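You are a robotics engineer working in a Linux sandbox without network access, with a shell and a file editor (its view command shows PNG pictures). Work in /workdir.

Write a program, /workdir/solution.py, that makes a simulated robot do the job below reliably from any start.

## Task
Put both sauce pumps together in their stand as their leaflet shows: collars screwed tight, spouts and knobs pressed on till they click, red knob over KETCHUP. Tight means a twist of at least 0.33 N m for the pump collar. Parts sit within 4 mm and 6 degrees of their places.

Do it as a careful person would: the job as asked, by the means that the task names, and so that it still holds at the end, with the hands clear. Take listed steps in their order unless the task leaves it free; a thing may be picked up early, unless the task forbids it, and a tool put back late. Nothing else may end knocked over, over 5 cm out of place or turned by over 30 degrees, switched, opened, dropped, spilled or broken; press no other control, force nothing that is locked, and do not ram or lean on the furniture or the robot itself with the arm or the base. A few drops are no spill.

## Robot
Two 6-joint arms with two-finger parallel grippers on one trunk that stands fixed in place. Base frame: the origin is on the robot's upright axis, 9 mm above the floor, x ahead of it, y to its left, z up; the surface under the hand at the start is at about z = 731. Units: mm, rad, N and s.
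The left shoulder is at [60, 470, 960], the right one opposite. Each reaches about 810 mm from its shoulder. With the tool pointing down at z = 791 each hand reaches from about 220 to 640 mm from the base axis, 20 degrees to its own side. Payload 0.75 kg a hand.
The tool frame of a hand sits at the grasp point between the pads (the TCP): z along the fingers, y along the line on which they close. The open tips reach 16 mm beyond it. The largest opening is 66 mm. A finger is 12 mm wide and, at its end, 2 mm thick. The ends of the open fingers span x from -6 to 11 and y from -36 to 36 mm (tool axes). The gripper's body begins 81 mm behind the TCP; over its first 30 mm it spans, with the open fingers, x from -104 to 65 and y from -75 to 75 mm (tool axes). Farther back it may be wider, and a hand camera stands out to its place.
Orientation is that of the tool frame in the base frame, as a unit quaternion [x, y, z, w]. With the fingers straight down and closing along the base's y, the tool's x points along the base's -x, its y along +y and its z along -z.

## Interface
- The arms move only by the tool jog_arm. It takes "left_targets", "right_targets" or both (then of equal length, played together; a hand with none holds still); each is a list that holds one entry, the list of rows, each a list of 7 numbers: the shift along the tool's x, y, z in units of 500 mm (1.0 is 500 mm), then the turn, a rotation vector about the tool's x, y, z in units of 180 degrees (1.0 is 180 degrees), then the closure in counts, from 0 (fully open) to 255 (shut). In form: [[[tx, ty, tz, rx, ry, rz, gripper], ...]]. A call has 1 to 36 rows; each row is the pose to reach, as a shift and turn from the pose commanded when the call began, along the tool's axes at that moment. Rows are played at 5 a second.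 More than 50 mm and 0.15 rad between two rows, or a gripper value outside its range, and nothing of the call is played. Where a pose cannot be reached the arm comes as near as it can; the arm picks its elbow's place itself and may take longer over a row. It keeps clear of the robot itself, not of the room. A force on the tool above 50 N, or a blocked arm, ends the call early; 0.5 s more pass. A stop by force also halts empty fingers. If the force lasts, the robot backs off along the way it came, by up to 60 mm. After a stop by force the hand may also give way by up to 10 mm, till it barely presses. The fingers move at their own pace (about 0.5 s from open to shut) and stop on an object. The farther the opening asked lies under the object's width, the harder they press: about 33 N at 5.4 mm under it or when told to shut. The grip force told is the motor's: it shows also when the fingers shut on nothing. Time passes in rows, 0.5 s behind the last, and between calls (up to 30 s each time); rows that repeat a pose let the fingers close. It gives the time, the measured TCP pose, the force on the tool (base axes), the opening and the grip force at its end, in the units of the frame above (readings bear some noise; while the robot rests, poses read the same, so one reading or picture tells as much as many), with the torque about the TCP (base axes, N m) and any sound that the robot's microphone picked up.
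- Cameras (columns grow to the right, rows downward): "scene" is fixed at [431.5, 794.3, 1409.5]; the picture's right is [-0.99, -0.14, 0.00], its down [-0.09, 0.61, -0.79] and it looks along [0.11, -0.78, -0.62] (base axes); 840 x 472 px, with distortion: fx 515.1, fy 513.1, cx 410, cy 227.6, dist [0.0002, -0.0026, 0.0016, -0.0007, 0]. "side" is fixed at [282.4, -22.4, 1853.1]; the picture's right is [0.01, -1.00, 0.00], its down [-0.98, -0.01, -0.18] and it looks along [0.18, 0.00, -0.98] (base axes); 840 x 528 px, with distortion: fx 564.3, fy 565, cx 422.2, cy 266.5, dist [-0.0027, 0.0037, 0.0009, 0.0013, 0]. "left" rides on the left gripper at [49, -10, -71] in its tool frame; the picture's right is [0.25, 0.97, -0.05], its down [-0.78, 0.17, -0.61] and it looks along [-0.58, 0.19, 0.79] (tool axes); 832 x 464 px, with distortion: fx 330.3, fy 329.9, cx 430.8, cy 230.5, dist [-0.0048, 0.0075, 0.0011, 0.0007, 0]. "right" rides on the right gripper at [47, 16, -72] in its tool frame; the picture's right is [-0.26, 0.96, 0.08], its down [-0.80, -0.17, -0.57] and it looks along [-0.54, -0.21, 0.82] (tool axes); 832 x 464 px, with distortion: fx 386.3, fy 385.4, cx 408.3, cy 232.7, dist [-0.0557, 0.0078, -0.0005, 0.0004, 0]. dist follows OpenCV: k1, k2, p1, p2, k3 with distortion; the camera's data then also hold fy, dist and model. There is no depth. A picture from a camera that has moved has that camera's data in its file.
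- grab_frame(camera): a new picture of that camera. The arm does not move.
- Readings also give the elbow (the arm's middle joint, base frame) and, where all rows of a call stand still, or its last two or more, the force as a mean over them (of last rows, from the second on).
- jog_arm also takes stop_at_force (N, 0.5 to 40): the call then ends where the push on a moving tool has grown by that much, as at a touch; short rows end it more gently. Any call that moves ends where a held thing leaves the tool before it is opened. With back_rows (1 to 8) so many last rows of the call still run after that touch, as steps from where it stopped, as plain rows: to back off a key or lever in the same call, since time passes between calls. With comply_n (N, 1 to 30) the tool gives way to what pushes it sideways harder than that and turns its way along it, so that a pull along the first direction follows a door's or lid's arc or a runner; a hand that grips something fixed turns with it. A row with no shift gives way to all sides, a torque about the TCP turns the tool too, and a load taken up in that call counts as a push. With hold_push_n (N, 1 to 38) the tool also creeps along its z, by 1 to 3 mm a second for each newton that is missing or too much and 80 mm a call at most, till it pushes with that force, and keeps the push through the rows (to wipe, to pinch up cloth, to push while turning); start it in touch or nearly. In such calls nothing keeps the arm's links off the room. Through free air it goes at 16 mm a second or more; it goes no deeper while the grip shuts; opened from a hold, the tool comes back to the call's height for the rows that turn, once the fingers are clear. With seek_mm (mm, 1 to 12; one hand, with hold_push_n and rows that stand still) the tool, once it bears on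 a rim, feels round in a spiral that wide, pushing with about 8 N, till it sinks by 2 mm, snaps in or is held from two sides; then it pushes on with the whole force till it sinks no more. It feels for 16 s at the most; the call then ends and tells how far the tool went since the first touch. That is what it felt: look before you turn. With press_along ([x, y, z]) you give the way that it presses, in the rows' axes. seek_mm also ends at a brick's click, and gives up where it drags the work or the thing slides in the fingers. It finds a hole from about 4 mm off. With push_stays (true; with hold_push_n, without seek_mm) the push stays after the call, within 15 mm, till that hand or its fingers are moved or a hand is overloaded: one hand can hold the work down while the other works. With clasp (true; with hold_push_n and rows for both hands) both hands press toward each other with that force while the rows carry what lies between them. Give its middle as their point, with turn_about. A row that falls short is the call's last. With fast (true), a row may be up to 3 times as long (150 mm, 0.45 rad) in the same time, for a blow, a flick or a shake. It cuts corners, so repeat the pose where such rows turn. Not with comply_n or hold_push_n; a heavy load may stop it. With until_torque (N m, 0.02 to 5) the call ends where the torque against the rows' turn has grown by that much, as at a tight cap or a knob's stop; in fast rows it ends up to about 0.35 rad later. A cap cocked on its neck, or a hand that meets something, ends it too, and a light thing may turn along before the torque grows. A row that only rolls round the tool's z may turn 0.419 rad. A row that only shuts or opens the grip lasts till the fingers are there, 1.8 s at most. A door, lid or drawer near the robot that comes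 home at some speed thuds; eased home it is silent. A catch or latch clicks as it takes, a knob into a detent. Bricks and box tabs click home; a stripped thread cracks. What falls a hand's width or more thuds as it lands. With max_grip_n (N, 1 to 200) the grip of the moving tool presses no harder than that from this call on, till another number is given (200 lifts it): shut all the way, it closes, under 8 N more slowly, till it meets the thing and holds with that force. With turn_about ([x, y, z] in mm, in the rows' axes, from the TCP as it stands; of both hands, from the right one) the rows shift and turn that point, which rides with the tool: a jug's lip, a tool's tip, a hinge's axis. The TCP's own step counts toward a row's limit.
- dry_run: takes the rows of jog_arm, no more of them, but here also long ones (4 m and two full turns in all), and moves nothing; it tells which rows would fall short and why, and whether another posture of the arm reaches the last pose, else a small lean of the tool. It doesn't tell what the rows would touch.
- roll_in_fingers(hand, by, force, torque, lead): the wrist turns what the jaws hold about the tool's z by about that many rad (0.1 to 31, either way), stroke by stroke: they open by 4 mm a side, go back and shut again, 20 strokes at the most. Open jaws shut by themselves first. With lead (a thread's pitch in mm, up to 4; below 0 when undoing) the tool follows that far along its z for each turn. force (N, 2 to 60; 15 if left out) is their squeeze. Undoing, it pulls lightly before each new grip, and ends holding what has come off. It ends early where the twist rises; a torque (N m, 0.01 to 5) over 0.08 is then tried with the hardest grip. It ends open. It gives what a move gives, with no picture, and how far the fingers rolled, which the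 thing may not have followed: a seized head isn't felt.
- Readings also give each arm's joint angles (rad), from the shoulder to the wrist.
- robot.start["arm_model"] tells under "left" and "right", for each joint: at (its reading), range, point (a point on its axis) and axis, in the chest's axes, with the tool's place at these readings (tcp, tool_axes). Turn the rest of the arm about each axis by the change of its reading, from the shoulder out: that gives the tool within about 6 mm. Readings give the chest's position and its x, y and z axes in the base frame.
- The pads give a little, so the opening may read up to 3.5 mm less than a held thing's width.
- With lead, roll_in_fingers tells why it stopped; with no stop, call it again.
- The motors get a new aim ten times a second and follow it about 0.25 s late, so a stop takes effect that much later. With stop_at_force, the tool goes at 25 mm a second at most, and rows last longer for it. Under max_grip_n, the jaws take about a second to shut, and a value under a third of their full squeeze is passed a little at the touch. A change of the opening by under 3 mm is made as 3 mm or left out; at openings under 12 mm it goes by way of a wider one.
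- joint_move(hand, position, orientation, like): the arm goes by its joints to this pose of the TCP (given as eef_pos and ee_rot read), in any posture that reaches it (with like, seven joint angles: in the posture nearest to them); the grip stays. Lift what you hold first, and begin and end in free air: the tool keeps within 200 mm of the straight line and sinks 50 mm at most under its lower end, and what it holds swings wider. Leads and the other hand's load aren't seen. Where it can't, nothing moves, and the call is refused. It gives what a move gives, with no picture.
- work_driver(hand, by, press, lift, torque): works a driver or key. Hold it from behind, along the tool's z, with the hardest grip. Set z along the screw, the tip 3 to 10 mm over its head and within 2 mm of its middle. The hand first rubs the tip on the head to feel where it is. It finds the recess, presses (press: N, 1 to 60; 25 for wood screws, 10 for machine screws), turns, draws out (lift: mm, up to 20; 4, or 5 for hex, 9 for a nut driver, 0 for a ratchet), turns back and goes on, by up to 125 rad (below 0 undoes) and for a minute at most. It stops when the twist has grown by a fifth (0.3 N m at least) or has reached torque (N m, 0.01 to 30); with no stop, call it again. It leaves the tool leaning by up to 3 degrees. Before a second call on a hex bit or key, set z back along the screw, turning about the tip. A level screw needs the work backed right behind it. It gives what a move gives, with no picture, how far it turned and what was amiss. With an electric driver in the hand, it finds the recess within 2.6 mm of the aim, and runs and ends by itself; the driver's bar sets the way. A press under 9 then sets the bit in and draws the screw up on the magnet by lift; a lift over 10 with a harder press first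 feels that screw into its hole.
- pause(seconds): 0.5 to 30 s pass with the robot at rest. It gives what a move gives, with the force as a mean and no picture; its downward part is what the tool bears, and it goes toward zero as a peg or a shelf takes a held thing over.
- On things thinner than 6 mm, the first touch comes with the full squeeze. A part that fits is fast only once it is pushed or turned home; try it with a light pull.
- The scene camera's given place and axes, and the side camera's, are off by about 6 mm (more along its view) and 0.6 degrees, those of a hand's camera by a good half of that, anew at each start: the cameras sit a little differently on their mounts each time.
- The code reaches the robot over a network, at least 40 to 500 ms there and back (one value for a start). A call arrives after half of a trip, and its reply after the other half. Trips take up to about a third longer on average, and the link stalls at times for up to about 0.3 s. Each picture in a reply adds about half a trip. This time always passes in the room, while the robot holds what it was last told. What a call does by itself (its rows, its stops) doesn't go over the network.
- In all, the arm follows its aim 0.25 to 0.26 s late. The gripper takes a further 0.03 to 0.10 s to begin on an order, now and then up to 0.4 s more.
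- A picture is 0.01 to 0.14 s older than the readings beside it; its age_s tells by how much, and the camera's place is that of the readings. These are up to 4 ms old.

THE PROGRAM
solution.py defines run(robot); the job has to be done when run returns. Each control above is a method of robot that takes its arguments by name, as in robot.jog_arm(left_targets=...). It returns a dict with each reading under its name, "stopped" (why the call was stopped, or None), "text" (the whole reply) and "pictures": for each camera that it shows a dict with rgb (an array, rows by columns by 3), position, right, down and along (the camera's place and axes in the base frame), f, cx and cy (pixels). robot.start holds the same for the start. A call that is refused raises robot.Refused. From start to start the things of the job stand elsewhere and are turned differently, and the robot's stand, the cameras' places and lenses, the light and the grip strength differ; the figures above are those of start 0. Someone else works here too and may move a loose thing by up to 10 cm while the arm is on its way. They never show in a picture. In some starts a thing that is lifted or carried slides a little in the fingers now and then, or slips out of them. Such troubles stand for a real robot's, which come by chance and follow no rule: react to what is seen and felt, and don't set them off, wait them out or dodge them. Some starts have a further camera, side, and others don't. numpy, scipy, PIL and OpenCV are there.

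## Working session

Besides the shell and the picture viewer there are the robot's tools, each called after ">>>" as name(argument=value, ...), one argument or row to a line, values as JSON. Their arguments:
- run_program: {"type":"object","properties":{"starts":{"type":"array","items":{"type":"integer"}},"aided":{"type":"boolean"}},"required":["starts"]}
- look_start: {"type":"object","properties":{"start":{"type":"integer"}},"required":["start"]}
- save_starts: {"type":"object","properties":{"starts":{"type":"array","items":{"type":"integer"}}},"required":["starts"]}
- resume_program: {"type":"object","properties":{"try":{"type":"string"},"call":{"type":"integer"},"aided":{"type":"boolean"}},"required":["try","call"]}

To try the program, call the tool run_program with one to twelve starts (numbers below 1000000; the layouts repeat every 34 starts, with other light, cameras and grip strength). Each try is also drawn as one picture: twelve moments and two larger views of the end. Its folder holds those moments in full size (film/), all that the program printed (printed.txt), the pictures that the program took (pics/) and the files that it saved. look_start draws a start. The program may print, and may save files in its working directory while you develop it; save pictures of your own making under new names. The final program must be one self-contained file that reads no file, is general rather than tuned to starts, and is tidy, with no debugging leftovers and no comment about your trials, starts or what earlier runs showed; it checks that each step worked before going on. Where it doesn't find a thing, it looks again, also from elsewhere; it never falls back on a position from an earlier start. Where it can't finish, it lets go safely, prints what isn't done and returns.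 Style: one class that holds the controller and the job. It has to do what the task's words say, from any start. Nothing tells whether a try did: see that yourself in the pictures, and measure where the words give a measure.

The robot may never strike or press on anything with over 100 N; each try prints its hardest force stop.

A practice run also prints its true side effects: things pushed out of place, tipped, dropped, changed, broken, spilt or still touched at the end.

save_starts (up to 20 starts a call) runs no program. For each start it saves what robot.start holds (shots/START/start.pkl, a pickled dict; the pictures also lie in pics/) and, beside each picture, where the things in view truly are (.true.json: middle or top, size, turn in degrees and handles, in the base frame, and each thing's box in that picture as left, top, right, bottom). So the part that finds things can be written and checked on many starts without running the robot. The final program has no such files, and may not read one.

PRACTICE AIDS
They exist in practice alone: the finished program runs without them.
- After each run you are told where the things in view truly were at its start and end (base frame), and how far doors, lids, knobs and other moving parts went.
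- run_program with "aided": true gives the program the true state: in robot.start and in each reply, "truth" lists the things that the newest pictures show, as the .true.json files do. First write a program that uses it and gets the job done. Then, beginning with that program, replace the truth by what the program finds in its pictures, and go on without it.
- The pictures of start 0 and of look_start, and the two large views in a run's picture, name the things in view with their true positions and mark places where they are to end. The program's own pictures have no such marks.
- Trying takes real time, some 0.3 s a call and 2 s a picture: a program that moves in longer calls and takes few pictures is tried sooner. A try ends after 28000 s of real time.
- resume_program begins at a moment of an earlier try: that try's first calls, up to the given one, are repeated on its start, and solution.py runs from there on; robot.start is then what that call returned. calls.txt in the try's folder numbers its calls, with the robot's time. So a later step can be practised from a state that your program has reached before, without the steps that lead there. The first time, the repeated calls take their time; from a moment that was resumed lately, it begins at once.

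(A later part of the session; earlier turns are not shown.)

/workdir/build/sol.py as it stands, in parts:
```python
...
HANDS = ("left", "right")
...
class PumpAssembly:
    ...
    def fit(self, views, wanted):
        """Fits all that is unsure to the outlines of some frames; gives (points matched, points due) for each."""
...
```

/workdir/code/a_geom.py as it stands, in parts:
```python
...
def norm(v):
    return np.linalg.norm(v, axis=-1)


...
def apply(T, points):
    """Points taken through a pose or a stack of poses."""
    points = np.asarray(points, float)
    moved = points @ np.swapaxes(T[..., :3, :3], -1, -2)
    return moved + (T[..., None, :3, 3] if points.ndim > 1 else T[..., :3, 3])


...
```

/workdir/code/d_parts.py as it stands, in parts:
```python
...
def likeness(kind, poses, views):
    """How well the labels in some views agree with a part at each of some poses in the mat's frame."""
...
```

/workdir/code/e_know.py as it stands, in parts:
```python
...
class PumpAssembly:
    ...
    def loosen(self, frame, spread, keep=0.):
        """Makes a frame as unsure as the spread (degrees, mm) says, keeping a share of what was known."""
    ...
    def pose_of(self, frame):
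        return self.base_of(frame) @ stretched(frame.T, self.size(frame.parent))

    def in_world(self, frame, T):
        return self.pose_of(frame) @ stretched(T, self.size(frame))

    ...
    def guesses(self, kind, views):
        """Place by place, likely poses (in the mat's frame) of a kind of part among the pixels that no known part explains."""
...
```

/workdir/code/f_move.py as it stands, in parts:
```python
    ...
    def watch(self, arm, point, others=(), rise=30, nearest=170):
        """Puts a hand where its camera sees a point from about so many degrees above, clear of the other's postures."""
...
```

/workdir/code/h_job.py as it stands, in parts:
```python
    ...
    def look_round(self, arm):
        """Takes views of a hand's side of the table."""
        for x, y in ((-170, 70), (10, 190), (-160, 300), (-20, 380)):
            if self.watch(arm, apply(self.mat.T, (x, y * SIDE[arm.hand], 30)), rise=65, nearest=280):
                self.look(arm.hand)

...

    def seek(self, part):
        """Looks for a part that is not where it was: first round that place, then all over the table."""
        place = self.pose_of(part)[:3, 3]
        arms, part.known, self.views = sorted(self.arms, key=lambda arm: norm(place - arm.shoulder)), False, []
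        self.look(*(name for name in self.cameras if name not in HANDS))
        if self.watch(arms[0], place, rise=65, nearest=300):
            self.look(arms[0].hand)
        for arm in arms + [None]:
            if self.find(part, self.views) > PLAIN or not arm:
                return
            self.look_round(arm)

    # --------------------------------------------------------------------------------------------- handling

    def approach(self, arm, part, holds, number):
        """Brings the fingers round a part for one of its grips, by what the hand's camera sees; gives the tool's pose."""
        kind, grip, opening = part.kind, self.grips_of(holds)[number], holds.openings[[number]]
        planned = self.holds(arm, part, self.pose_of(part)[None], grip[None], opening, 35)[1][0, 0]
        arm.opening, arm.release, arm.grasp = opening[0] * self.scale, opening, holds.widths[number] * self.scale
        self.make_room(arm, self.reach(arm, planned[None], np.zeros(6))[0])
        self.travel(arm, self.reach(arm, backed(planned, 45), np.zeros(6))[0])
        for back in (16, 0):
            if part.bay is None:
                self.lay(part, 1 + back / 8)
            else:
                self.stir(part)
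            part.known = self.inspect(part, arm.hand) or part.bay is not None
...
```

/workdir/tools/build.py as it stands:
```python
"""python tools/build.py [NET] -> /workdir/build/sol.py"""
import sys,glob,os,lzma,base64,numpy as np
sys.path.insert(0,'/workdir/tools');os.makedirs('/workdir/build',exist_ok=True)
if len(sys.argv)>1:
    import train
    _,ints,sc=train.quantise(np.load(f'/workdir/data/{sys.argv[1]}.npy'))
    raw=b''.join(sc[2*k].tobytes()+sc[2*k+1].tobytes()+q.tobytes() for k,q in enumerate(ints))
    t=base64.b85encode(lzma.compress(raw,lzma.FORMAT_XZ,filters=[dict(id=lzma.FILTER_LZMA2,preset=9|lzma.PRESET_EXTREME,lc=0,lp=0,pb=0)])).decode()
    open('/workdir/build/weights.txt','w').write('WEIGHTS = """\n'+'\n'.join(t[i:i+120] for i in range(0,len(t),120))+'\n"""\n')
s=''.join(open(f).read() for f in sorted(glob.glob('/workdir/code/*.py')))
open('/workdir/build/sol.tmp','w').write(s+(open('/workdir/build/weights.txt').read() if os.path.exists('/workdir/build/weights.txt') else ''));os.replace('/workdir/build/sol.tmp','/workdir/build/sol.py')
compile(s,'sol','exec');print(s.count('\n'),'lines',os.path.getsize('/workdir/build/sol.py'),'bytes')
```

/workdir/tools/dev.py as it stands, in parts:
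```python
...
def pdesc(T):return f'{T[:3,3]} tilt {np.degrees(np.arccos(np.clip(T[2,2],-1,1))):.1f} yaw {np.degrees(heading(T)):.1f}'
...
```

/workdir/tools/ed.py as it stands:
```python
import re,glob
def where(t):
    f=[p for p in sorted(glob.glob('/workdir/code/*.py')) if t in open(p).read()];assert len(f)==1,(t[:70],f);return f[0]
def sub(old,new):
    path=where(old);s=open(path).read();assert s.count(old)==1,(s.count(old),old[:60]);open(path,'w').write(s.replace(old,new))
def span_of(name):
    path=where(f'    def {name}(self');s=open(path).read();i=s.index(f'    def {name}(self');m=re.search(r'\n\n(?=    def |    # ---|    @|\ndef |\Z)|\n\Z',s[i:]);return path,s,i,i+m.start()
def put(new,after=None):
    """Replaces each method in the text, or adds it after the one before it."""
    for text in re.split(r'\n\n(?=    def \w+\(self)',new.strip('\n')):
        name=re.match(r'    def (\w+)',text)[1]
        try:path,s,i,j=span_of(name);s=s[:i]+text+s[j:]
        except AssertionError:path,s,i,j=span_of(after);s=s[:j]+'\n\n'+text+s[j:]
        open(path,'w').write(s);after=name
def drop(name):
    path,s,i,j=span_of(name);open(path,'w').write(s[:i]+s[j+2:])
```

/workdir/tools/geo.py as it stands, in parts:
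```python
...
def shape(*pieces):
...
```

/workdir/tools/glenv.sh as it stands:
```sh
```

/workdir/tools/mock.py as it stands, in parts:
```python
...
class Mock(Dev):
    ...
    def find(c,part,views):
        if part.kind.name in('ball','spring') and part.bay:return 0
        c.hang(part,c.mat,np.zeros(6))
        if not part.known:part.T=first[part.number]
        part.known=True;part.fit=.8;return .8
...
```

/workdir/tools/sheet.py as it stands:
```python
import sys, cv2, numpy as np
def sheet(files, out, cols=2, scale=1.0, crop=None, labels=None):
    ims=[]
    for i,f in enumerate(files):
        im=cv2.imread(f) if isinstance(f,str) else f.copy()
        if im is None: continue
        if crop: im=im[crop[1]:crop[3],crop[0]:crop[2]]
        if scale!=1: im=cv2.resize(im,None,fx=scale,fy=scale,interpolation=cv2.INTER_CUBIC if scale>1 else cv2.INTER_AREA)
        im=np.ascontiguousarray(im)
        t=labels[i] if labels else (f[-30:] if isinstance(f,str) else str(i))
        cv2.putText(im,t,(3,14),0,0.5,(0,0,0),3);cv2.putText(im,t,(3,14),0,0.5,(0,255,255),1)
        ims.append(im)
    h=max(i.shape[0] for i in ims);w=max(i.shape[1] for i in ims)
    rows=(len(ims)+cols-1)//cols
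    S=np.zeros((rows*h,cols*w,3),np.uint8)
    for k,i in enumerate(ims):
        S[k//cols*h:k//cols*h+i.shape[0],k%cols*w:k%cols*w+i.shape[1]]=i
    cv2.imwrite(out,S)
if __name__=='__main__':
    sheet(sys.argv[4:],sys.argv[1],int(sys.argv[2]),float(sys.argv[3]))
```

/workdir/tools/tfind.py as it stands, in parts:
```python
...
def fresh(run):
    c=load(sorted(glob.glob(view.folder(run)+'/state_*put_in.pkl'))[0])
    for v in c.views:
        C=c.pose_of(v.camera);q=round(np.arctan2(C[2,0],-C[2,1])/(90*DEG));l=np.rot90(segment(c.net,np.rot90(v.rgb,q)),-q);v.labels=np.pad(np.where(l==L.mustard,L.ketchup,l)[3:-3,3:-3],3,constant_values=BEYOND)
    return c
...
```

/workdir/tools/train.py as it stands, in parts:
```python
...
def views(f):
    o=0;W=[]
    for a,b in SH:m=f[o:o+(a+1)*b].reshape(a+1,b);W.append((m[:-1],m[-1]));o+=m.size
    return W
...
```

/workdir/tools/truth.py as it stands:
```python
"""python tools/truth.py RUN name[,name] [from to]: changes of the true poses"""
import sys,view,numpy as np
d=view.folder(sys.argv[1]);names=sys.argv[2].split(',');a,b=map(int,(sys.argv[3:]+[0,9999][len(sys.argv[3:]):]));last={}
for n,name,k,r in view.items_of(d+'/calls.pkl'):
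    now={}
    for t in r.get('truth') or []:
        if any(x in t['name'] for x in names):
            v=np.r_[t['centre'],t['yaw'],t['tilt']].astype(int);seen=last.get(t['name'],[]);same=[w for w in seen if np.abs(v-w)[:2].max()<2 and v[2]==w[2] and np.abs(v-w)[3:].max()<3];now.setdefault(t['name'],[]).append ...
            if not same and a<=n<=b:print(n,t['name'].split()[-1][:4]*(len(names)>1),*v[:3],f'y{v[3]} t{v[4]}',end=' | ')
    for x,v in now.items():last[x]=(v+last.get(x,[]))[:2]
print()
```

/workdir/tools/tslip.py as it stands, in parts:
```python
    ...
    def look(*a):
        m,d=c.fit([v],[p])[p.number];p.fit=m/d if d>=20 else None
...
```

View /workdir/v/a.png

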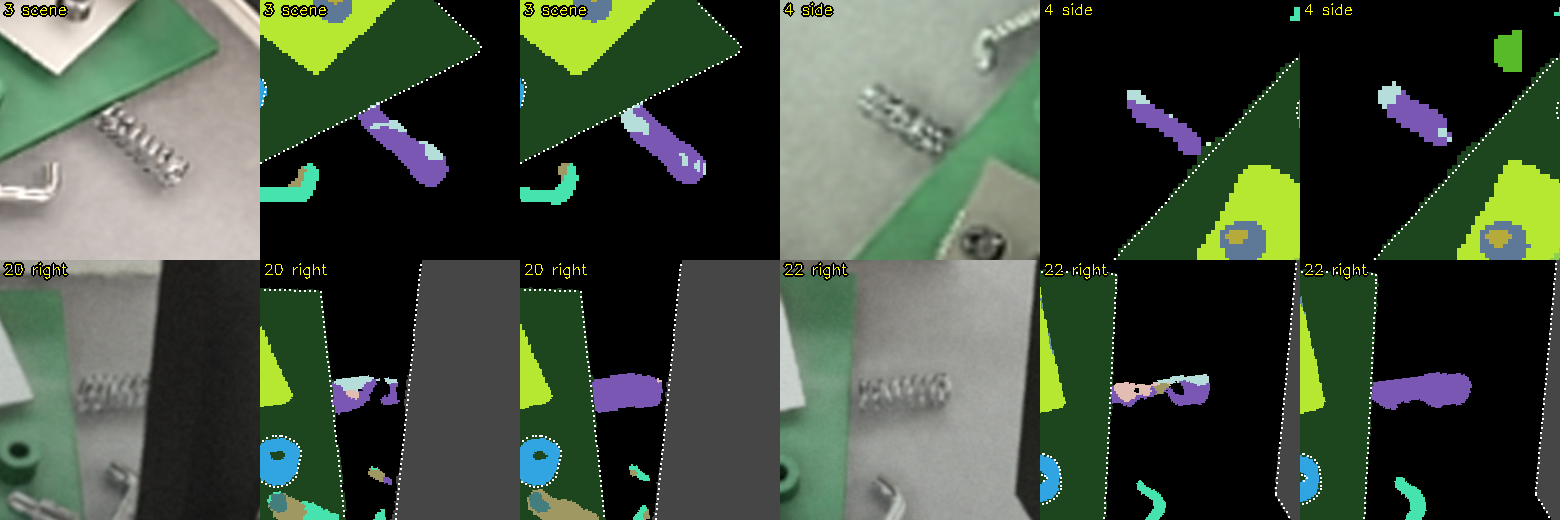

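```bash
cd /workdir && . tools/env.sh && python - <<'E'
import tfind
from dev import *
c=tfind.fresh('018_7')
for p in c.parts[1:]:
    if p.known:print(p.kind.name,round(float(likeness(p.kind,p.T,c.views)),1),end='; ')
p=[p for p in c.parts if not p.known][0]
for poses in c.guesses(p.kind,c.views):
    print()
    for T in poses:
        p.T=T;p.known=True;s=likeness(p.kind,T,c.views);c.loosen(p,(5,5,6,3,3,2.5));m,d=c.fit(c.views,[p])[p.number];print(pdesc(c.pose_of(p)),round(s,2),round(likeness(p.kind,p.T,c.views),2),m,d,np.array([likeness(p.kind,p.T,[v]) for v in c.views]));p.known=False
E
```

```text
pan 6.7; grate 6.3; jar 5.6; jar 5.2; lid 6.8; lid 4.1; barrel 5.6; barrel 5.3; spout 1.9; plunger 5.4; plunger 2.9; collar 6.6; collar 5.9; spring 4.6; knob 7.7; knob 6.9; ball 0.7; ball 0.2; 
```

```bash
cd /workdir && . tools/env.sh && python - <<'E'
import tfind
from dev import *
c=tfind.fresh('018_7')
p=[p for p in c.parts if not p.known][-1]
for poses in c.guesses(p.kind,c.views):
    print(p.kind.name)
    for T in poses:
        p.T=T;p.known=True;s=likeness(p.kind,T,c.views);c.loosen(p,(5,5,6,3,3,2.5));m,d=c.fit(c.views,[p])[p.number];print(pdesc(c.pose_of(p)),round(s,2),round(likeness(p.kind,p.T,c.views),2),m,d,np.array([likeness(p.kind,p.T,[v]) for v in c.views]));p.known=False
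E
```

```text
spring
[ 667.2 -443.5  751.3] tilt 83.5 yaw -72.3 1.06 0.47 68.0 322.0 [-0.2  0.4  0.   0.   0.   0.   0.   0.   0.1  0.3  0.  -0.2]
spring
spring
spring
```

```bash
cd /workdir && . tools/env.sh && cat > /tmp/e.py <<'E'
from ed import *
put('''    def seek(self, part):
        """Looks for a part that is not where it was: round that place, then all over the table, and closely at each hint of it."""
        def by_distance(T):
            return sorted(self.arms, key=lambda arm: norm(self.in_world(self.mat, T)[:3, 3] - arm.shoulder))

        def fit_near(T, distance):
            arm = by_distance(T)[0]
            if self.watch(arm, apply(self.in_world(self.mat, T), part.kind.shape.middle), rise=65, nearest=distance):
                self.look(arm.hand)
            return self.find(part, self.views[-1:])

        was, part.known, self.views = part.T, False, []
        self.look(*(name for name in self.cameras if name not in HANDS))
        if fit_near(was, 300) > PLAIN:
            return
        for arm in [None] + by_distance(was):
            if arm:
                self.look_round(arm)
            if self.find(part, self.views) > PLAIN:
                return
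            part.known = False
            hints = [poses[0] for poses in self.guesses(part.kind, self.views) if poses]
            if any(fit_near(T, 160 + 1.3 * part.kind.shape.radius) for T in hints[:2]):
                return
        self.find(part, self.views)
''')
E
python /tmp/e.py; python tools/build.py; time python tools/mock.py 018_20 .03 | tail -8
```

```text
1826 lines 430328 bytes
Trouble: the left arm was blocked
Trouble: the way to the ball is blocked
Trouble: the right arm was blocked
Trouble: the right arm was blocked
Trouble: the right arm was blocked
Trouble: the left arm was blocked
Both pumps are put together.
calls 452 time 1218
real	0m13.100s
user	0m9.464s
sys	0m0.094s
```

>>> run_program(
  starts=[86,69,75,71],
  aided=true,
)

```text
start 86: the program ran to its end; ended at 275 s after 156 calls; force stops 0; side effects: sp drip is still touched; picture: runs/021_start86/film.png
truly, at the start (base frame, mm): drip pan middle [419.0, 215.0, 753.0], turned 90.0 degrees; drip grate middle [454.0, -286.0, 754.0], turned 93.0 degrees; pump barrel middle [405.0, 50.0, 792.0], turned 167.0 degrees; valve ball middle [557.0, 274.0, 754.0], turned -92.0 degrees; pump spring middle [580.0, -222.0, 770.0], turned 112.0 degrees; pump plunger middle [575.0, 152.0, 782.0], turned -77.0 degrees; sauce jar middle [648.0, 191.0, 791.0], turned 103.0 degrees; pump lid middle [626.0, 305.0, 758.0], turned 23.0 degrees; pump barrel middle [406.0, -46.0, 792.0], turned 161.0 degrees; valve ball middle [519.0, -269.0, 754.0], turned -118.0 degrees; pump spring middle [576.0, -410.0, 770.0], turned 117.0 degrees; pump plunger middle [531.0, 292.0, 782.0], turned -95.0 degrees; sauce jar middle [666.0, -192.0, 791.0], turned 112.0 degrees; pump lid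 middle [677.0, -327.0, 758.0], turned -106.0 degrees; pump collar middle [497.0, 143.0, 759.0], turned 26.0 degrees; pump spout middle [494.0, 339.0, 753.0], turned -122.0 degrees
truly, at the end (base frame, mm): drip pan middle [491.0, -31.0, 858.0], turned 93.0 degrees; drip grate middle [454.0, -286.0, 754.0], turned 93.0 degrees; pump barrel middle [368.0, 108.0, 751.0], turned 28.0 degrees; valve ball middle [557.0, 274.0, 754.0], turned -92.0 degrees; pump spring middle [580.0, -222.0, 770.0], turned 112.0 degrees; pump plunger middle [576.0, 152.0, 782.0], turned -77.0 degrees; sauce jar middle [649.0, 191.0, 791.0], turned 103.0 degrees; pump lid middle [626.0, 305.0, 758.0], turned 23.0 degrees; pump barrel middle [441.0, 11.0, 768.0], turned -39.0 degrees; valve ball middle [519.0, -269.0, 754.0], turned -118.0 degrees; pump spring middle [577.0, -410.0, 770.0], turned 117.0 degrees; pump plunger middle [531.0, 292.0, 782.0], turned -95.0 degrees; sauce jar middle [666.0, -192.0, 791.0], turned 112.0 degrees; pump lid middle [678.0, -327.0, 758.0], turned -106.0 degrees; pump collar middle [498.0, 142.0, 759.0], turned 26.0 degrees; pump spout middle [495.0, 339.0, 753.0], turned -123.0 degrees
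Trouble: the left arm was stopped in row 5 (left hand): the held thing left the tool; the
Trouble: the pan does not go in
Trouble: the left arm was stopped in row 10 (left hand): the held thing left the tool; th
Trouble: the pan does not go in
Trouble: the pan sits badly in the hand
Trouble: the pan sits badly in the hand
Trouble: the pan sits badly in the hand
Trouble: the pan sits badly in the hand
Trouble: the pan sits badly in the hand
Trouble: the pan sits badly in the hand
Trouble: the pan sits badly in the hand
Trouble: the pan sits badly in the hand
Trouble: the pan sits badly in the hand
Trouble: the pan sits badly in the hand
Trouble: the pan sits badly in the hand
Trouble: the pan sits badly in the hand
Trouble: the pan sits badly in the hand
Trouble: the pan sits badly in the hand
Trouble: the pan sits badly in the hand
Trouble: the pan sits badly in the hand
Trouble: the pan sits badly in the hand
Trouble: the pan sits badly in the hand
The hands could not be taken clear.
Not done: pan, grate, jar, jar, lid, lid, barrel, barrel, ball, ball, spring, spring, plunger, plunger, collar, collar, knob, knob, spout, spout
calls 156 time 275 cpu 76 seated 0

start 69: the program ran to its end; ended at 723 s after 416 calls; force stops 0; side effects: none; picture: runs/021_start69/film.png
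truly, at the start (base frame, mm): drip pan middle [426.0, 138.0, 765.0], turned -110.0 degrees; drip grate middle [450.0, -305.0, 766.0], turned 89.0 degrees; pump barrel middle [525.0, 214.0, 804.0], turned -126.0 degrees; valve ball middle [538.0, 289.0, 766.0], turned -65.0 degrees; pump spring middle [504.0, 297.0, 782.0], turned -37.0 degrees; pump plunger middle [446.0, -10.0, 793.0], turned -144.0 degrees; sauce jar middle [669.0, 130.0, 802.0], turned -78.0 degrees; pump lid middle [672.0, 336.0, 770.0], turned 158.0 degrees; pump barrel middle [437.0, -101.0, 804.0], turned -172.0 degrees; valve ball middle [566.0, -261.0, 766.0], turned 109.0 degrees; pump spring middle [570.0, -436.0, 782.0], turned -150.0 degrees; pump plunger middle [434.0, -164.0, 793.0], turned 129.0 degrees; sauce jar middle [657.0, -243.0, 802.0], turned -22.0 degrees; pump lid middle [642.0, -369.0, 770.0], turned -28.0 degrees; pump collar middle [544.0, 144.0, 771.0], turned -114.0 degrees; pump spout middle [446.0, 327.0, 760.0], turned 18.0 degrees
truly, at the end (base frame, mm): drip pan middle [500.0, -53.0, 773.0], turned -90.0 degrees; drip grate middle [499.0, -54.0, 777.0], turned 90.0 degrees; pump barrel middle [607.0, -2.0, 836.0], turned -121.0 degrees; valve ball middle [538.0, 289.0, 766.0], turned -65.0 degrees; pump spring middle [504.0, 297.0, 782.0], turned -37.0 degrees; pump plunger middle [453.0, 34.0, 766.0], turned 167.0 degrees; sauce jar middle [589.0, -3.0, 810.0], turned -91.0 degrees; pump lid middle [590.0, -2.0, 860.0], turned -91.0 degrees; pump barrel middle [377.0, -98.0, 768.0], turned -76.0 degrees; valve ball middle [566.0, -261.0, 766.0], turned 109.0 degrees; pump spring middle [570.0, -436.0, 782.0], turned -150.0 degrees; pump plunger middle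 [433.0, -165.0, 793.0], turned 129.0 degrees; sauce jar middle [590.0, -106.0, 810.0], turned 89.0 degrees; pump lid middle [590.0, -106.0, 860.0], turned -90.0 degrees; pump collar middle [544.0, 144.0, 771.0], turned -114.0 degrees; pump spout middle [446.0, 327.0, 760.0], turned 18.0 degrees
Trouble: the left arm was stopped in row 25 (left hand): the held thing left the tool; th
Trouble: the barrel has moved
Trouble: the barrel is not to be seen
Trouble: the barrel is not to be seen
Trouble: the barrel is not to be seen
Trouble: the barrel is not to be seen
Trouble: the barrel is not to be seen
Trouble: the barrel is not to be seen
Trouble: the barrel is not to be seen
Trouble: the barrel is not to be seen
dev limit
calls 415 time 723 cpu 121 seated 7

start 75: the program ran to its end; ended at 1761 s after 1105 calls; force stops 0; side effects: none; picture: runs/021_start75/film.png
truly, at the start (base frame, mm): drip pan middle [442.0, 230.0, 758.0], turned 93.0 degrees; drip grate middle [472.0, -282.0, 759.0], turned -86.0 degrees; pump barrel middle [564.0, 152.0, 796.0], turned -123.0 degrees; valve ball middle [423.0, 360.0, 759.0], turned 55.0 degrees; pump spring middle [580.0, 309.0, 775.0], turned -67.0 degrees; pump plunger middle [560.0, 213.0, 786.0], turned 54.0 degrees; sauce jar middle [652.0, 197.0, 795.0], turned -20.0 degrees; pump lid middle [655.0, 329.0, 763.0], turned 4.0 degrees; pump barrel middle [441.0, -117.0, 796.0], turned 106.0 degrees; valve ball middle [510.0, -401.0, 759.0], turned 100.0 degrees; pump spring middle [662.0, -424.0, 751.0], turned -168.0 degrees; pump plunger middle [586.0, -140.0, 786.0], turned 159.0 degrees; sauce jar middle [664.0, -181.0, 795.0], turned -50.0 degrees; pump lid middle [671.0, -313.0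, 763.0], turned 18.0 degrees; pump collar middle [427.0, -19.0, 764.0], turned -16.0 degrees; pump spout middle [503.0, 363.0, 754.0], turned 59.0 degrees
truly, at the end (base frame, mm): drip pan middle [504.0, -19.0, 766.0], turned 94.0 degrees; drip grate middle [503.0, -19.0, 770.0], turned -86.0 degrees; pump plunger middle [604.0, 42.0, 872.0], turned 87.0 degrees; sauce jar middle [588.0, 41.0, 803.0], turned -87.0 degrees; pump lid middle [588.0, 42.0, 852.0], turned -86.0 degrees; pump plunger middle [610.0, -62.0, 872.0], turned 110.0 degrees; sauce jar middle [595.0, -62.0, 803.0], turned -89.0 degrees; pump lid middle [594.0, -63.0, 852.0], turned -89.0 degrees; pump collar middle [605.0, 43.0, 865.0], turned 113.0 degrees; pump spout middle [531.0, 39.0, 877.0], turned -89.0 degrees; red pump knob middle [604.0, 42.0, 908.0], turned 162.0 degrees; pump collar middle [611.0, -62.0, 865.0], turned 98.0 degrees; pump spout middle [536.0, -62.0, 876.0], turned -94.0 degrees; yellow pump knob middle [608.0, -63.0, 908.0], turned 133.0 degrees; pump stand middle [562.0, -13.0, 792.0], turned -87.0 degrees; green parts board middle [574.0, -13.0, 759.0], turned -87.0 degrees
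Trouble: the ball has moved
Trouble: the spring cannot be reached
Trouble: the spring is not in the grip
Trouble: the spring has slid in the grip
Trouble: the spout has slid in the grip
Trouble: the spout has slid in the grip
Trouble: the left arm was stopped in row 6 (left hand): the held thing left the tool; the
Trouble: the left arm was left short of its aim
Trouble: the left arm was left short of its aim
Trouble: the left arm was left short of its aim
Trouble: the left arm was left short of its aim
Trouble: the left arm was left short of its aim
Trouble: the left arm was left short of its aim
Trouble: the left arm was left short of its aim
Trouble: the spout has slid in the grip
Trouble: the spout has slid in the grip
Trouble: the spout does not go in
dev limit
calls 1103 time 1761 cpu 205 seated 20

start 71: the program ran to its end; ended at 1964 s after 1064 calls; force stops 0; side effects: sp spout m is still touched; picture: runs/021_start71/film.png
truly, at the start (base frame, mm): drip pan middle [487.0, 221.0, 753.0], turned 92.0 degrees; drip grate middle [499.0, -254.0, 754.0], turned 92.0 degrees; pump barrel middle [606.0, 141.0, 791.0], turned 146.0 degrees; valve ball middle [473.0, 346.0, 754.0], turned 27.0 degrees; pump spring middle [588.0, 275.0, 769.0], turned 140.0 degrees; pump plunger middle [425.0, 30.0, 744.0], turned -92.0 degrees; sauce jar middle [685.0, 145.0, 789.0], turned 180.0 degrees; pump lid middle [690.0, 274.0, 758.0], turned 75.0 degrees; pump barrel middle [617.0, -187.0, 791.0], turned 112.0 degrees; valve ball middle [544.0, -402.0, 754.0], turned 24.0 degrees; pump spring middle [576.0, -317.0, 769.0], turned 90.0 degrees; pump plunger middle [606.0, -268.0, 780.0], turned -9.0 degrees; sauce jar middle [700.0, -201.0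, 789.0], turned 85.0 degrees; pump lid middle [710.0, -319.0, 758.0], turned 12.0 degrees; pump collar middle [548.0, 136.0, 758.0], turned -10.0 degrees; pump spout middle [597.0, 342.0, 753.0], turned 164.0 degrees
truly, at the end (base frame, mm): drip pan middle [544.0, -25.0, 760.0], turned 91.0 degrees; drip grate middle [542.0, -23.0, 765.0], turned -89.0 degrees; pump barrel middle [643.0, 29.0, 822.0], turned -156.0 degrees; pump spring middle [643.0, 29.0, 809.0], turned 71.0 degrees; pump plunger middle [643.0, 29.0, 866.0], turned 80.0 degrees; sauce jar middle [627.0, 30.0, 797.0], turned 92.0 degrees; pump lid middle [626.0, 29.0, 846.0], turned -88.0 degrees; pump barrel middle [647.0, -74.0, 822.0], turned 96.0 degrees; pump plunger middle [648.0, -73.0, 866.0], turned 41.0 degrees; sauce jar middle [631.0, -73.0, 797.0], turned 90.0 degrees; pump lid middle [630.0, -74.0, 846.0], turned -90.0 degrees; pump collar middle [643.0, 30.0, 858.0], turned -78.0 degrees; pump spout middle [570.0, 29.0, 870.0], turned -92.0 degrees; red pump knob middle [643.0, 29.0, 901.0], turned 31.0 degrees; pump collar middle [647.0, -74.0, 858.0], turned 11.0 degrees; pump spout middle [572.0, -74.0, 867.0], turned -90.0 degrees
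Trouble: the pan is not in its place
Trouble: the way to the spout is blocked
Trouble: the way to the spout is blocked
Trouble: the spout does not go in
Trouble: the spout does not go in
Trouble: the spout does not go in
Trouble: the way to the spout is blocked
dev limit
calls 1062 time 1963 cpu 171 seated 20
```

```bash
cd /workdir && . tools/env.sh; tail -1 /tmp/train11.log; ts_ 021_86 28 158 150 | grep -v "real\|glide" | sed -E 's/(stand [0-9.]+).*(pan[0-9]+:[0-9.]+)[^h]*/\1 \2 /' | head -90; python tools/truth.py 021_86 pan,barrel 20 158
```

```text
29538 [0.6045 0.3824] 5161
28 open_to L 0.00 -> 2.0
29 !! stopped in row 5 (left hand): the held thing L the tool; the commanded pose is now the measured one
29 xx pick RuntimeError('the L arm was stopped in row 5 (left hand): the held thing left the tool; the commanded pose is now the measured one')
29 recover
30 open_to L 12.43 -> 12.1
31 hop L [390.1 216.9 803.2] t20 a-90 err [-6.5 -0.3 -2.4] 
32 seek pan#23
34 look scene side stand 0.72 spo32:0.51 spr38:0.32
36 look L stand 0.73 plu34:0.34
36 find pan#23 0.65 [411.5 212.3 748.6] tilt 2.8 yaw 0.6 
36 pose_in pan [1.7 -2.2 -2.6 -59.9 249.8 -6.1] 0.6507936507936508
36 plan pan#23 [482.9 -26.7 754.6] t180 a64 6 -> {cost=8.01 arm=left grip=221 spot=None} 
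36 pick L pan#23 221
38 look L stand 0.55 pan23:0.98 
40 look L stand 0.50 pan23:0.87 
40 find collar#35 0.33 [518.4 -252.5 775. ] tilt 171.4 yaw -43.2
42 open_to L 0.00 -> 2.0
44 look L stand 0.73 pan23:0.78 held [408.8 216.7 778.1] tilt 1.1 yaw 0.8
44 insert L pan#0
46 hop R [482.9 -388.7 945.3] t13 a-172 err [-7.8 -0.5 1.5] 
49 look L R stand 0.66 pan23:0.64 held [481.1 -28.4 768.5] tilt 3.1 yaw 2.4
55 look L R stand 0.62 pan23:0.27 held [482.6 -26.4 759.1] tilt 0.2 yaw 3.6
55 refit pan#23 0.73 [480. -28.2 764.3] tilt 3.6 yaw 3.2
61 look L R stand 0.67 pan23:0.60 held [482.5 -28.8 763.4] tilt 0.1 yaw 3.8
67 look L R stand 0.66 pan23:0.60 held [481.3 -28.5 761.7] tilt 0.6 yaw 3.3
68 wiggle L [460.4 -28. 775.8] t20 a-69
71 look L R stand 0.69 pan23:0.72 held [482.3 -29.4 761.6] tilt 1.1 yaw 3.3
77 look L R stand 0.66 pan23:0.60 held [482.6 -28.1 761.8] tilt 0.2 yaw 3.5
78 wiggle L [460.4 -28.2 775.5] t21 a-65
81 look L R stand 0.68 pan23:0.69 held [483. -29. 761.7] tilt 0.5 yaw 4.0
87 look L R stand 0.67 pan23:0.71 held [482.9 -28.1 762.1] tilt 0.3 yaw 3.6
88 wiggle L [460.2 -27.8 775.1] t22 a-64
91 look L R stand 0.68 pan23:0.71 held [483.1 -29.7 762.2] tilt 0.3 yaw 3.2
91 xx insert RuntimeError('the pan does not go in')
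91 recover
92 insert L pan#0
92 park right
94 !! stopped in row 10 (left hand): the held thing L the tool; the commanded pose is now the measured one heard: thud, thud
94 xx travel RuntimeError('the L arm was stopped in row 10 (left hand): the held thing left the tool; the commanded pose is now the measured one')
94 xx carry RuntimeError('the L arm was stopped in row 10 (left hand): the held thing left the tool; the commanded pose is now the measured one')
94 xx insert RuntimeError('the L arm was stopped in row 10 (left hand): the held thing left the tool; the commanded pose is now the measured one')
94 recover
95 open_to L 12.43 -> 12.1
96 hop L [403.5 -8.9 1092.3] t39 a-82 err [-4.7 -0.7 -5.9] 
97 seek pan#23
99 look scene side stand 0.68 bar29:0.00 bar30:0.00 spo32:0.51 plu34:0.48 spr38:0.36
100 hop R [357.9 -439.4 1092.6] t23 a6 err [-8.4 2.1 -4. ] 
102 look R stand 0.56 bar29:0.00 bar30:0.00 spo32:0.33 plu34:0.12 spr37:0.17 spr38:0.44
102 find barrel#29 0.35 [392.2 -1.8 766.8] tilt 92.7 yaw -146.7
102 find barrel#30 0.31 [392.6 -1.4 771.9] tilt 95.9 yaw -147.5
102 find spring#37 0.32 [688.5 -273. 754.4] tilt 71.0 yaw -28.0
102 find pan#23 0.74 [364.7 -32.6 744.3] tilt 9.6 yaw -166.2 
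102 pose_in pan [2.4 -9.3 10.4 -122.2 1.5 -9.1] 0.7419354838709677
102 plan pan#23 [482.8 -27.4 753.3] t180 a71 8 -> {cost=7.43 arm=left grip=221 spot=None} 
102 pick L pan#23 221
102 park right
105 look L stand 0.40 pan23:0.93 
105 redness knob#40 33 -> 0.38 
105 find knob#40 0.37 [473.1 -444.3 739.4] tilt 7.0 yaw 82.8 
107 look L stand 0.44 pan23:0.87 
109 open_to L 0.00 -> 2.0
111 look L stand 0.49 pan23:0.80 held [360.8 -31. 774.2] tilt 6.8 yaw 13.1
111 insert L pan#0
116 look L R stand 0.60 pan23:0.48 held [482.1 -30.6 779.8] tilt 3.8 yaw 2.0
116 find barrel#30 0.36 [398.5 4.4 768.5] tilt 93.9 yaw -145.4
119 look L R stand 0.53 pan23:0.10 held [485.7 -32.5 775.1] tilt 1.5 yaw 3.5
119 find barrel#30 0.41 [397.1 4.7 769.8] tilt 94.6 yaw -145.4
119 refit pan#23 0.49 [485.3 -36.4 775.7] tilt 10.0 yaw 4.9
122 look L R stand 0.49 pan23:0.13 held [482.8 -35.9 776. ] tilt 1.5 yaw 
122 find barrel#30 0.33 [397.5 9.3 760.4] tilt 88.7 yaw -149.2
122 refit pan#23 0.53 [482.5 -30.3 775. ] tilt 11.2 yaw 3.9
125 look L R stand 0.54 pan23:0.12 held [483.2 -35.2 773.1] tilt 1.2 yaw 3.2
125 find barrel#30 0.39 [397.9 -0.8 769.8] tilt 94.8 yaw -143.3
126 wiggle L [458.8 -23.5 788.1] t51 a-86
129 look L R stand 0.56 pan23:0.26 held [483. -34.6 773.3] tilt 2.7 yaw 3.2
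129 refit pan#23 0.51 [482.8 -28.7 771.8] tilt 11.4 yaw 3.7
132 look L R stand 0.53 pan23:0.17 held [485.1 -40. 788.6] tilt 3.5 yaw 2.2
132 find barrel#30 0.38 [414.5 -17.2 769. ] tilt 94.3 yaw -128.5
135 look L R stand 0.55 pan23:0.24 held [485.3 -39.8 788.3] tilt 3.7 yaw 2.1
135 find barrel#30 0.39 [414.6 -12.3 759.3] tilt 86.7 yaw -131.6
138 look L R stand 0.54 pan23:0.19 held [485.3 -39.7 788.3] tilt 3.7 yaw 2.1
138 find barrel#30 0.39 [413.4 -9.1 758.4] tilt 86.9 yaw -133.2
139 wiggle L [457.6 -27.3 801.2] t66 a-85
142 look L R stand 0.55 pan23:0.27 held [483.3 -36. 789. ] tilt 4.6 yaw 1.8
142 find barrel#30 0.41 [414.4 -9.7 758. ] tilt 81.6 yaw -134.5
145 look L R stand 0.54 pan23:0.27 held [486.6 -37.9 788.1] tilt 3.4 yaw 2.2
145 find barrel#30 0.43 [405.7 -9.6 760.9] tilt 88.6 yaw -140.9
148 look L R stand 0.55 pan23:0.23 held [486.8 -38.4 788.5] tilt 3.6 yaw 2.4
148 find barrel#30 0.40 [406.7 -10.7 764.3] tilt 91.4 yaw -139.1
151 look L R stand 0.55 pan23:0.27 held [486.9 -38.2 788.3] tilt 3.7 yaw 2.4
29 pan 414 216 753 y90 t0 | 43 pan 413 218 786 y90 t0 | 45 pan 488 -25 775 y93 t1 | 50 pan 490 -23 767 y94 t4 | 51 pan 489 -23 768 y94 t4 | 52 pan 491 -23 768 y95 t4 | 53 pan 489 -22 767 y95 t4 | 56 pan 491 -24 766 y95 t7 | 62 pan 491 -24 765 y95 t7 | 63 pan 492 -24 764 y94 t7 | 65 pan 490 -24 764 y94 t7 | 68 pan 492 -24 764 y94 t7 | 72 pan 493 -24 765 y94 t8 | 92 pan 493 -23 842 y93 t8 | 93 pan 493 -24 846 y93 t8 | 94 pan 366 -30 748 y103 t7 | 94 barr 368 107 751 y28 t87 | 94 barr 426 24 767 y-57 t76 | 109 barr 430 20 767 y-53 t78 | 110 pan 366 -28 781 y103 t7 | 112 pan 488 -25 794 y93 t2 | 112 barr 436 20 777 y-57 t98 | 113 pan 488 -27 788 y93 t6 | 113 barr 436 19 776 y-57 t97 | 117 pan 491 -28 783 y95 t10 | 120 pan 489 -26 783 y94 t11 | 123 pan 490 -29 781 y93 t12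 | 123 barr 438 18 775 y-56 t96 | 130 pan 491 -37 798 y92 t6 | 130 barr 446 10 774 y-42 t94 | 133 barr 446 10 775 y-43 t95 | 139 barr 443 12 775 y-50 t95 | 140 pan 489 -33 798 y92 t7 | 140 barr 446 9 774 y-44 t94 | 143 pan 492 -35 797 y92 t6 | 143 barr 443 12 773 y-50 t90 | 146 pan 493 -35 798 y93 t6 | 153 pan 491 -32 798 y92 t7 | 153 barr 445 11 773 y-51 t91 | 156 pan 491 -31 858 y93 t7 | 156 barr 441 11 768 y-39 t76 | 
```

```bash
cd /workdir && . tools/env.sh && ts_ 021_86 22 29 150 | grep -v "find\|real"; ts_ 021_86 49 68 150 | grep glide; python tools/view.py 021_86 48-49,54-55,70-71 zoom=held mode=or r=110 px=400 cols=4
```

```text
22 look R stand 0.65
22 redness knob#39 33 -> 0.12 
22 redness knob#40 33 -> 0.72 
22 redness stand#1 8 1 -> 0.52 
22 redness stand#1 8 -1 -> 0.05 
22 put_in pan 0
22 pose_in pan [0. 0. -3.4 -55.2 251.5 -8.2] 0.7659574468085106
22 plan pan#23 [482.3 -25.9 755.5] t180 a57 4 -> {cost=8.27 arm=left grip=221 spot=None} 
22 pick L pan#23 221
24 look L stand 0.53 sta1:0.29 pan23:0.93 spo32:0.32 col35:0.33 spr38:0.28
25 glide L [390.3 217.7 786.4] t20 a-90 err [-1. 1.9 -1. ] F [-2.2 2.4 3. ] w 12.1
26 look L stand 0.50 sta1:0.09 pan23:0.99 bar29:0.39 spo32:0.08 col35:0.09 spr38:0.19
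27 glide L [390.1 214.8 770.3] t20 a-90 err [-0. 0.5 -0.2] F [-4.7 3.4 2.7] w 12.1
28 open_to L 0.00 -> 2.0
29 !! stopped in row 5 (left hand): the held thing L the tool; the commanded pose is now the measured one
29 xx glide RuntimeError('the L arm was stopped in row 5 (left hand): the held thing left the tool; the commanded pose is now the measured one')
29 xx pick RuntimeError('the L arm was stopped in row 5 (left hand): the held thing left the tool; the commanded pose is now the measured one')
29 recover
50 glide L [458.6 -30. 786.8] t19 a-79 err [1.1 1.3 -1.3] F [3.1 -2.9 2.4] w 2.0
51 glide L [458.6 -30. 786.8] t19 a-79 err [0.3 1.5 0.1] F [-1.9 2.1 -3.1] w 2.0
52 glide L [458.6 -30. 786.8] t19 a-79 err [1.8 0.4 0.4] F [5.2 -4.3 -0.6] w 2.0
53 glide L [458.6 -30. 786.8] t19 a-79 err [0.1 1.1 -1.1] F [1. -1.6 0. ] w 2.0
56 glide L [460.1 -28.7 780.4] t19 a-69 err [-0.4 -1.7 3.3] F [9.7 -10.7 -2.4] w 2.0
57 glide L [460.1 -28.7 780.4] t19 a-69 err [-0.7 -1.9 2.8] F [-8.8 8.7 2.8] w 2.0
58 glide L [460.1 -28.7 780.4] t19 a-69 err [-0.1 -1.5 2.5] F [-6.6 6.3 2. ] w 2.0
59 glide L [460.1 -28.7 780.4] t19 a-69 err [0. -1.4 2.5] F [-6.6 7.1 1.9] w 2.0
62 glide L [460.3 -28.5 780.5] t19 a-69 err [-0.5 -1.3 1.8] F [9.9 -12.1 -2.8] w 2.0
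63 glide L [460.3 -28.5 780.5] t19 a-69 err [0.2 -1.6 0.6] F [2.9 -4.7 3.9] w 2.0
64 glide L [460.3 -28.5 780.5] t19 a-69 err [-0.8 -1.1 1. ] F [-2. 0.2 0.5] w 2.0
65 glide L [460.3 -28.5 780.5] t19 a-69 err [-1.2 -1. 1.2] F [-7.3 6.6 1.1] w 2.0
68 glide L [460.4 -28.2 772.9] t20 a-68 err [0.8 -2.5 7.9] F [-5.5 5.2 10.9] w 2.0
```

View /workdir/v/a.png

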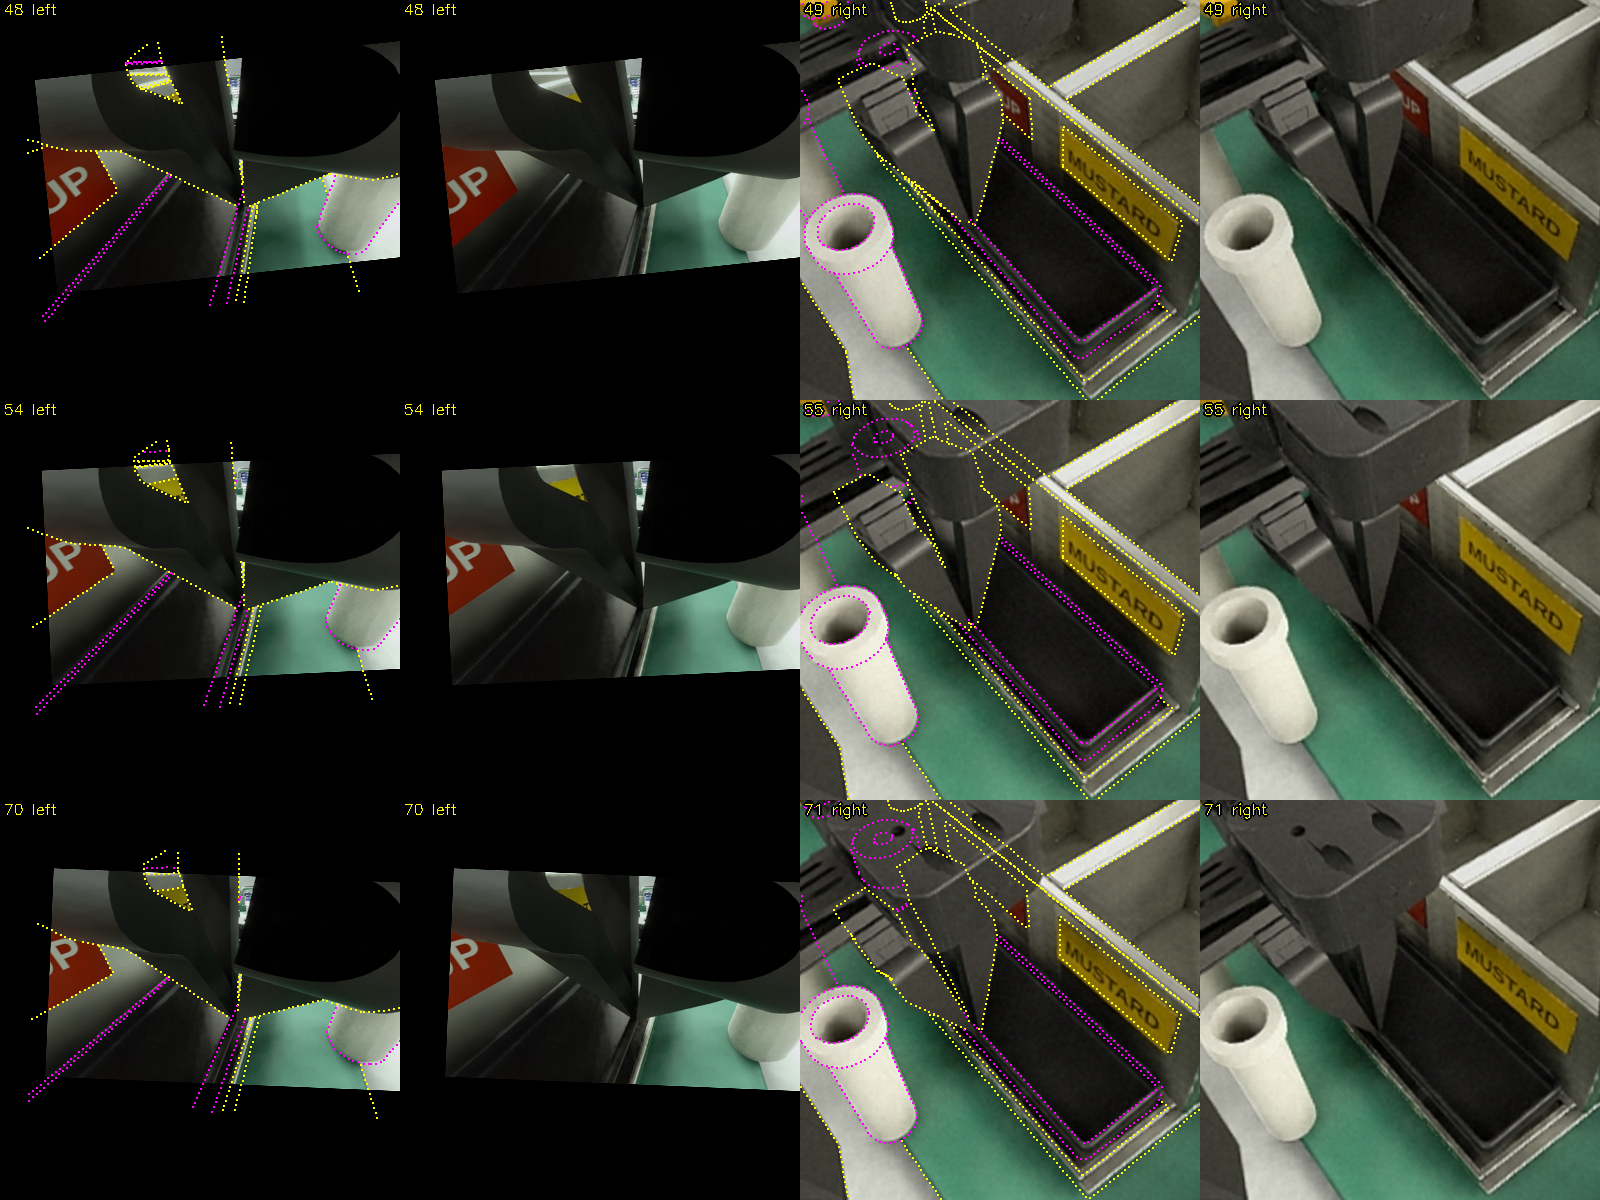

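```bash
cd /workdir && . tools/env.sh && waittrain; ts_ 021_69 215 300 150 | grep -v "real\|glide\|^[0-9]* look\|xx " | head -40; python tools/truth.py 021_69 plunger,barrel 200 300
```

```text
216 pose_in lid [0.2 -0.1 0.3 0.5 0.1 0.5] 0.9414414414414415
216 put_in barrel 1
216 pose_in barrel [0.2 -0.1 0. -89.6 223.7 -34.4] None
216 plan barrel#29 [607.6 10.6 797.4] t180 a28 4 -> {cost=2.04 arm=left grip=44 spot=None} 
216 pick L barrel#29 44
218 hop L [627.5 209.5 947.5] t63 a-33 err [1.1 3.1 -14.3] 
224 open_to L 0.00 -> 32.3
226 insert L barrel#1
226 park right
228 REFUSED joint_move it found no way there; nothing moved
241 open_to L 50.66 -> 50.2
242 check_seat barrel#29 L right
244 pose_in barrel [-0. 0.1 0. 0.3 -0. -0.4] 0.9722222222222222
244 put_in barrel -1
244 pose_in barrel [0.1 -0.1 -0. -178.7 5.4 -34.5] None
244 plan barrel#30 [608.7 -95.1 797.7] t180 a30 4 -> {cost=1.31 arm=right grip=40 spot=None} 
244 pick R barrel#30 40
246 recover
246 seek barrel#30
266 recover
266 seek barrel#30
286 recover
286 seek barrel#30
220 plun 453 34 766 y167 t94 | 225 barr 524 214 838 y-127 t0 | 228 barr 688 189 1021 y-102 t33 | 229 barr 725 171 983 y-90 t26 | 230 barr 606 -4 941 y-121 t1 | 234 barr 608 -2 923 y-121 t1 | 237 barr 607 -1 910 y-121 t0 | 240 barr 607 -2 842 y-121 t0 | 241 barr 607 -2 836 y-121 t0 | 
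```

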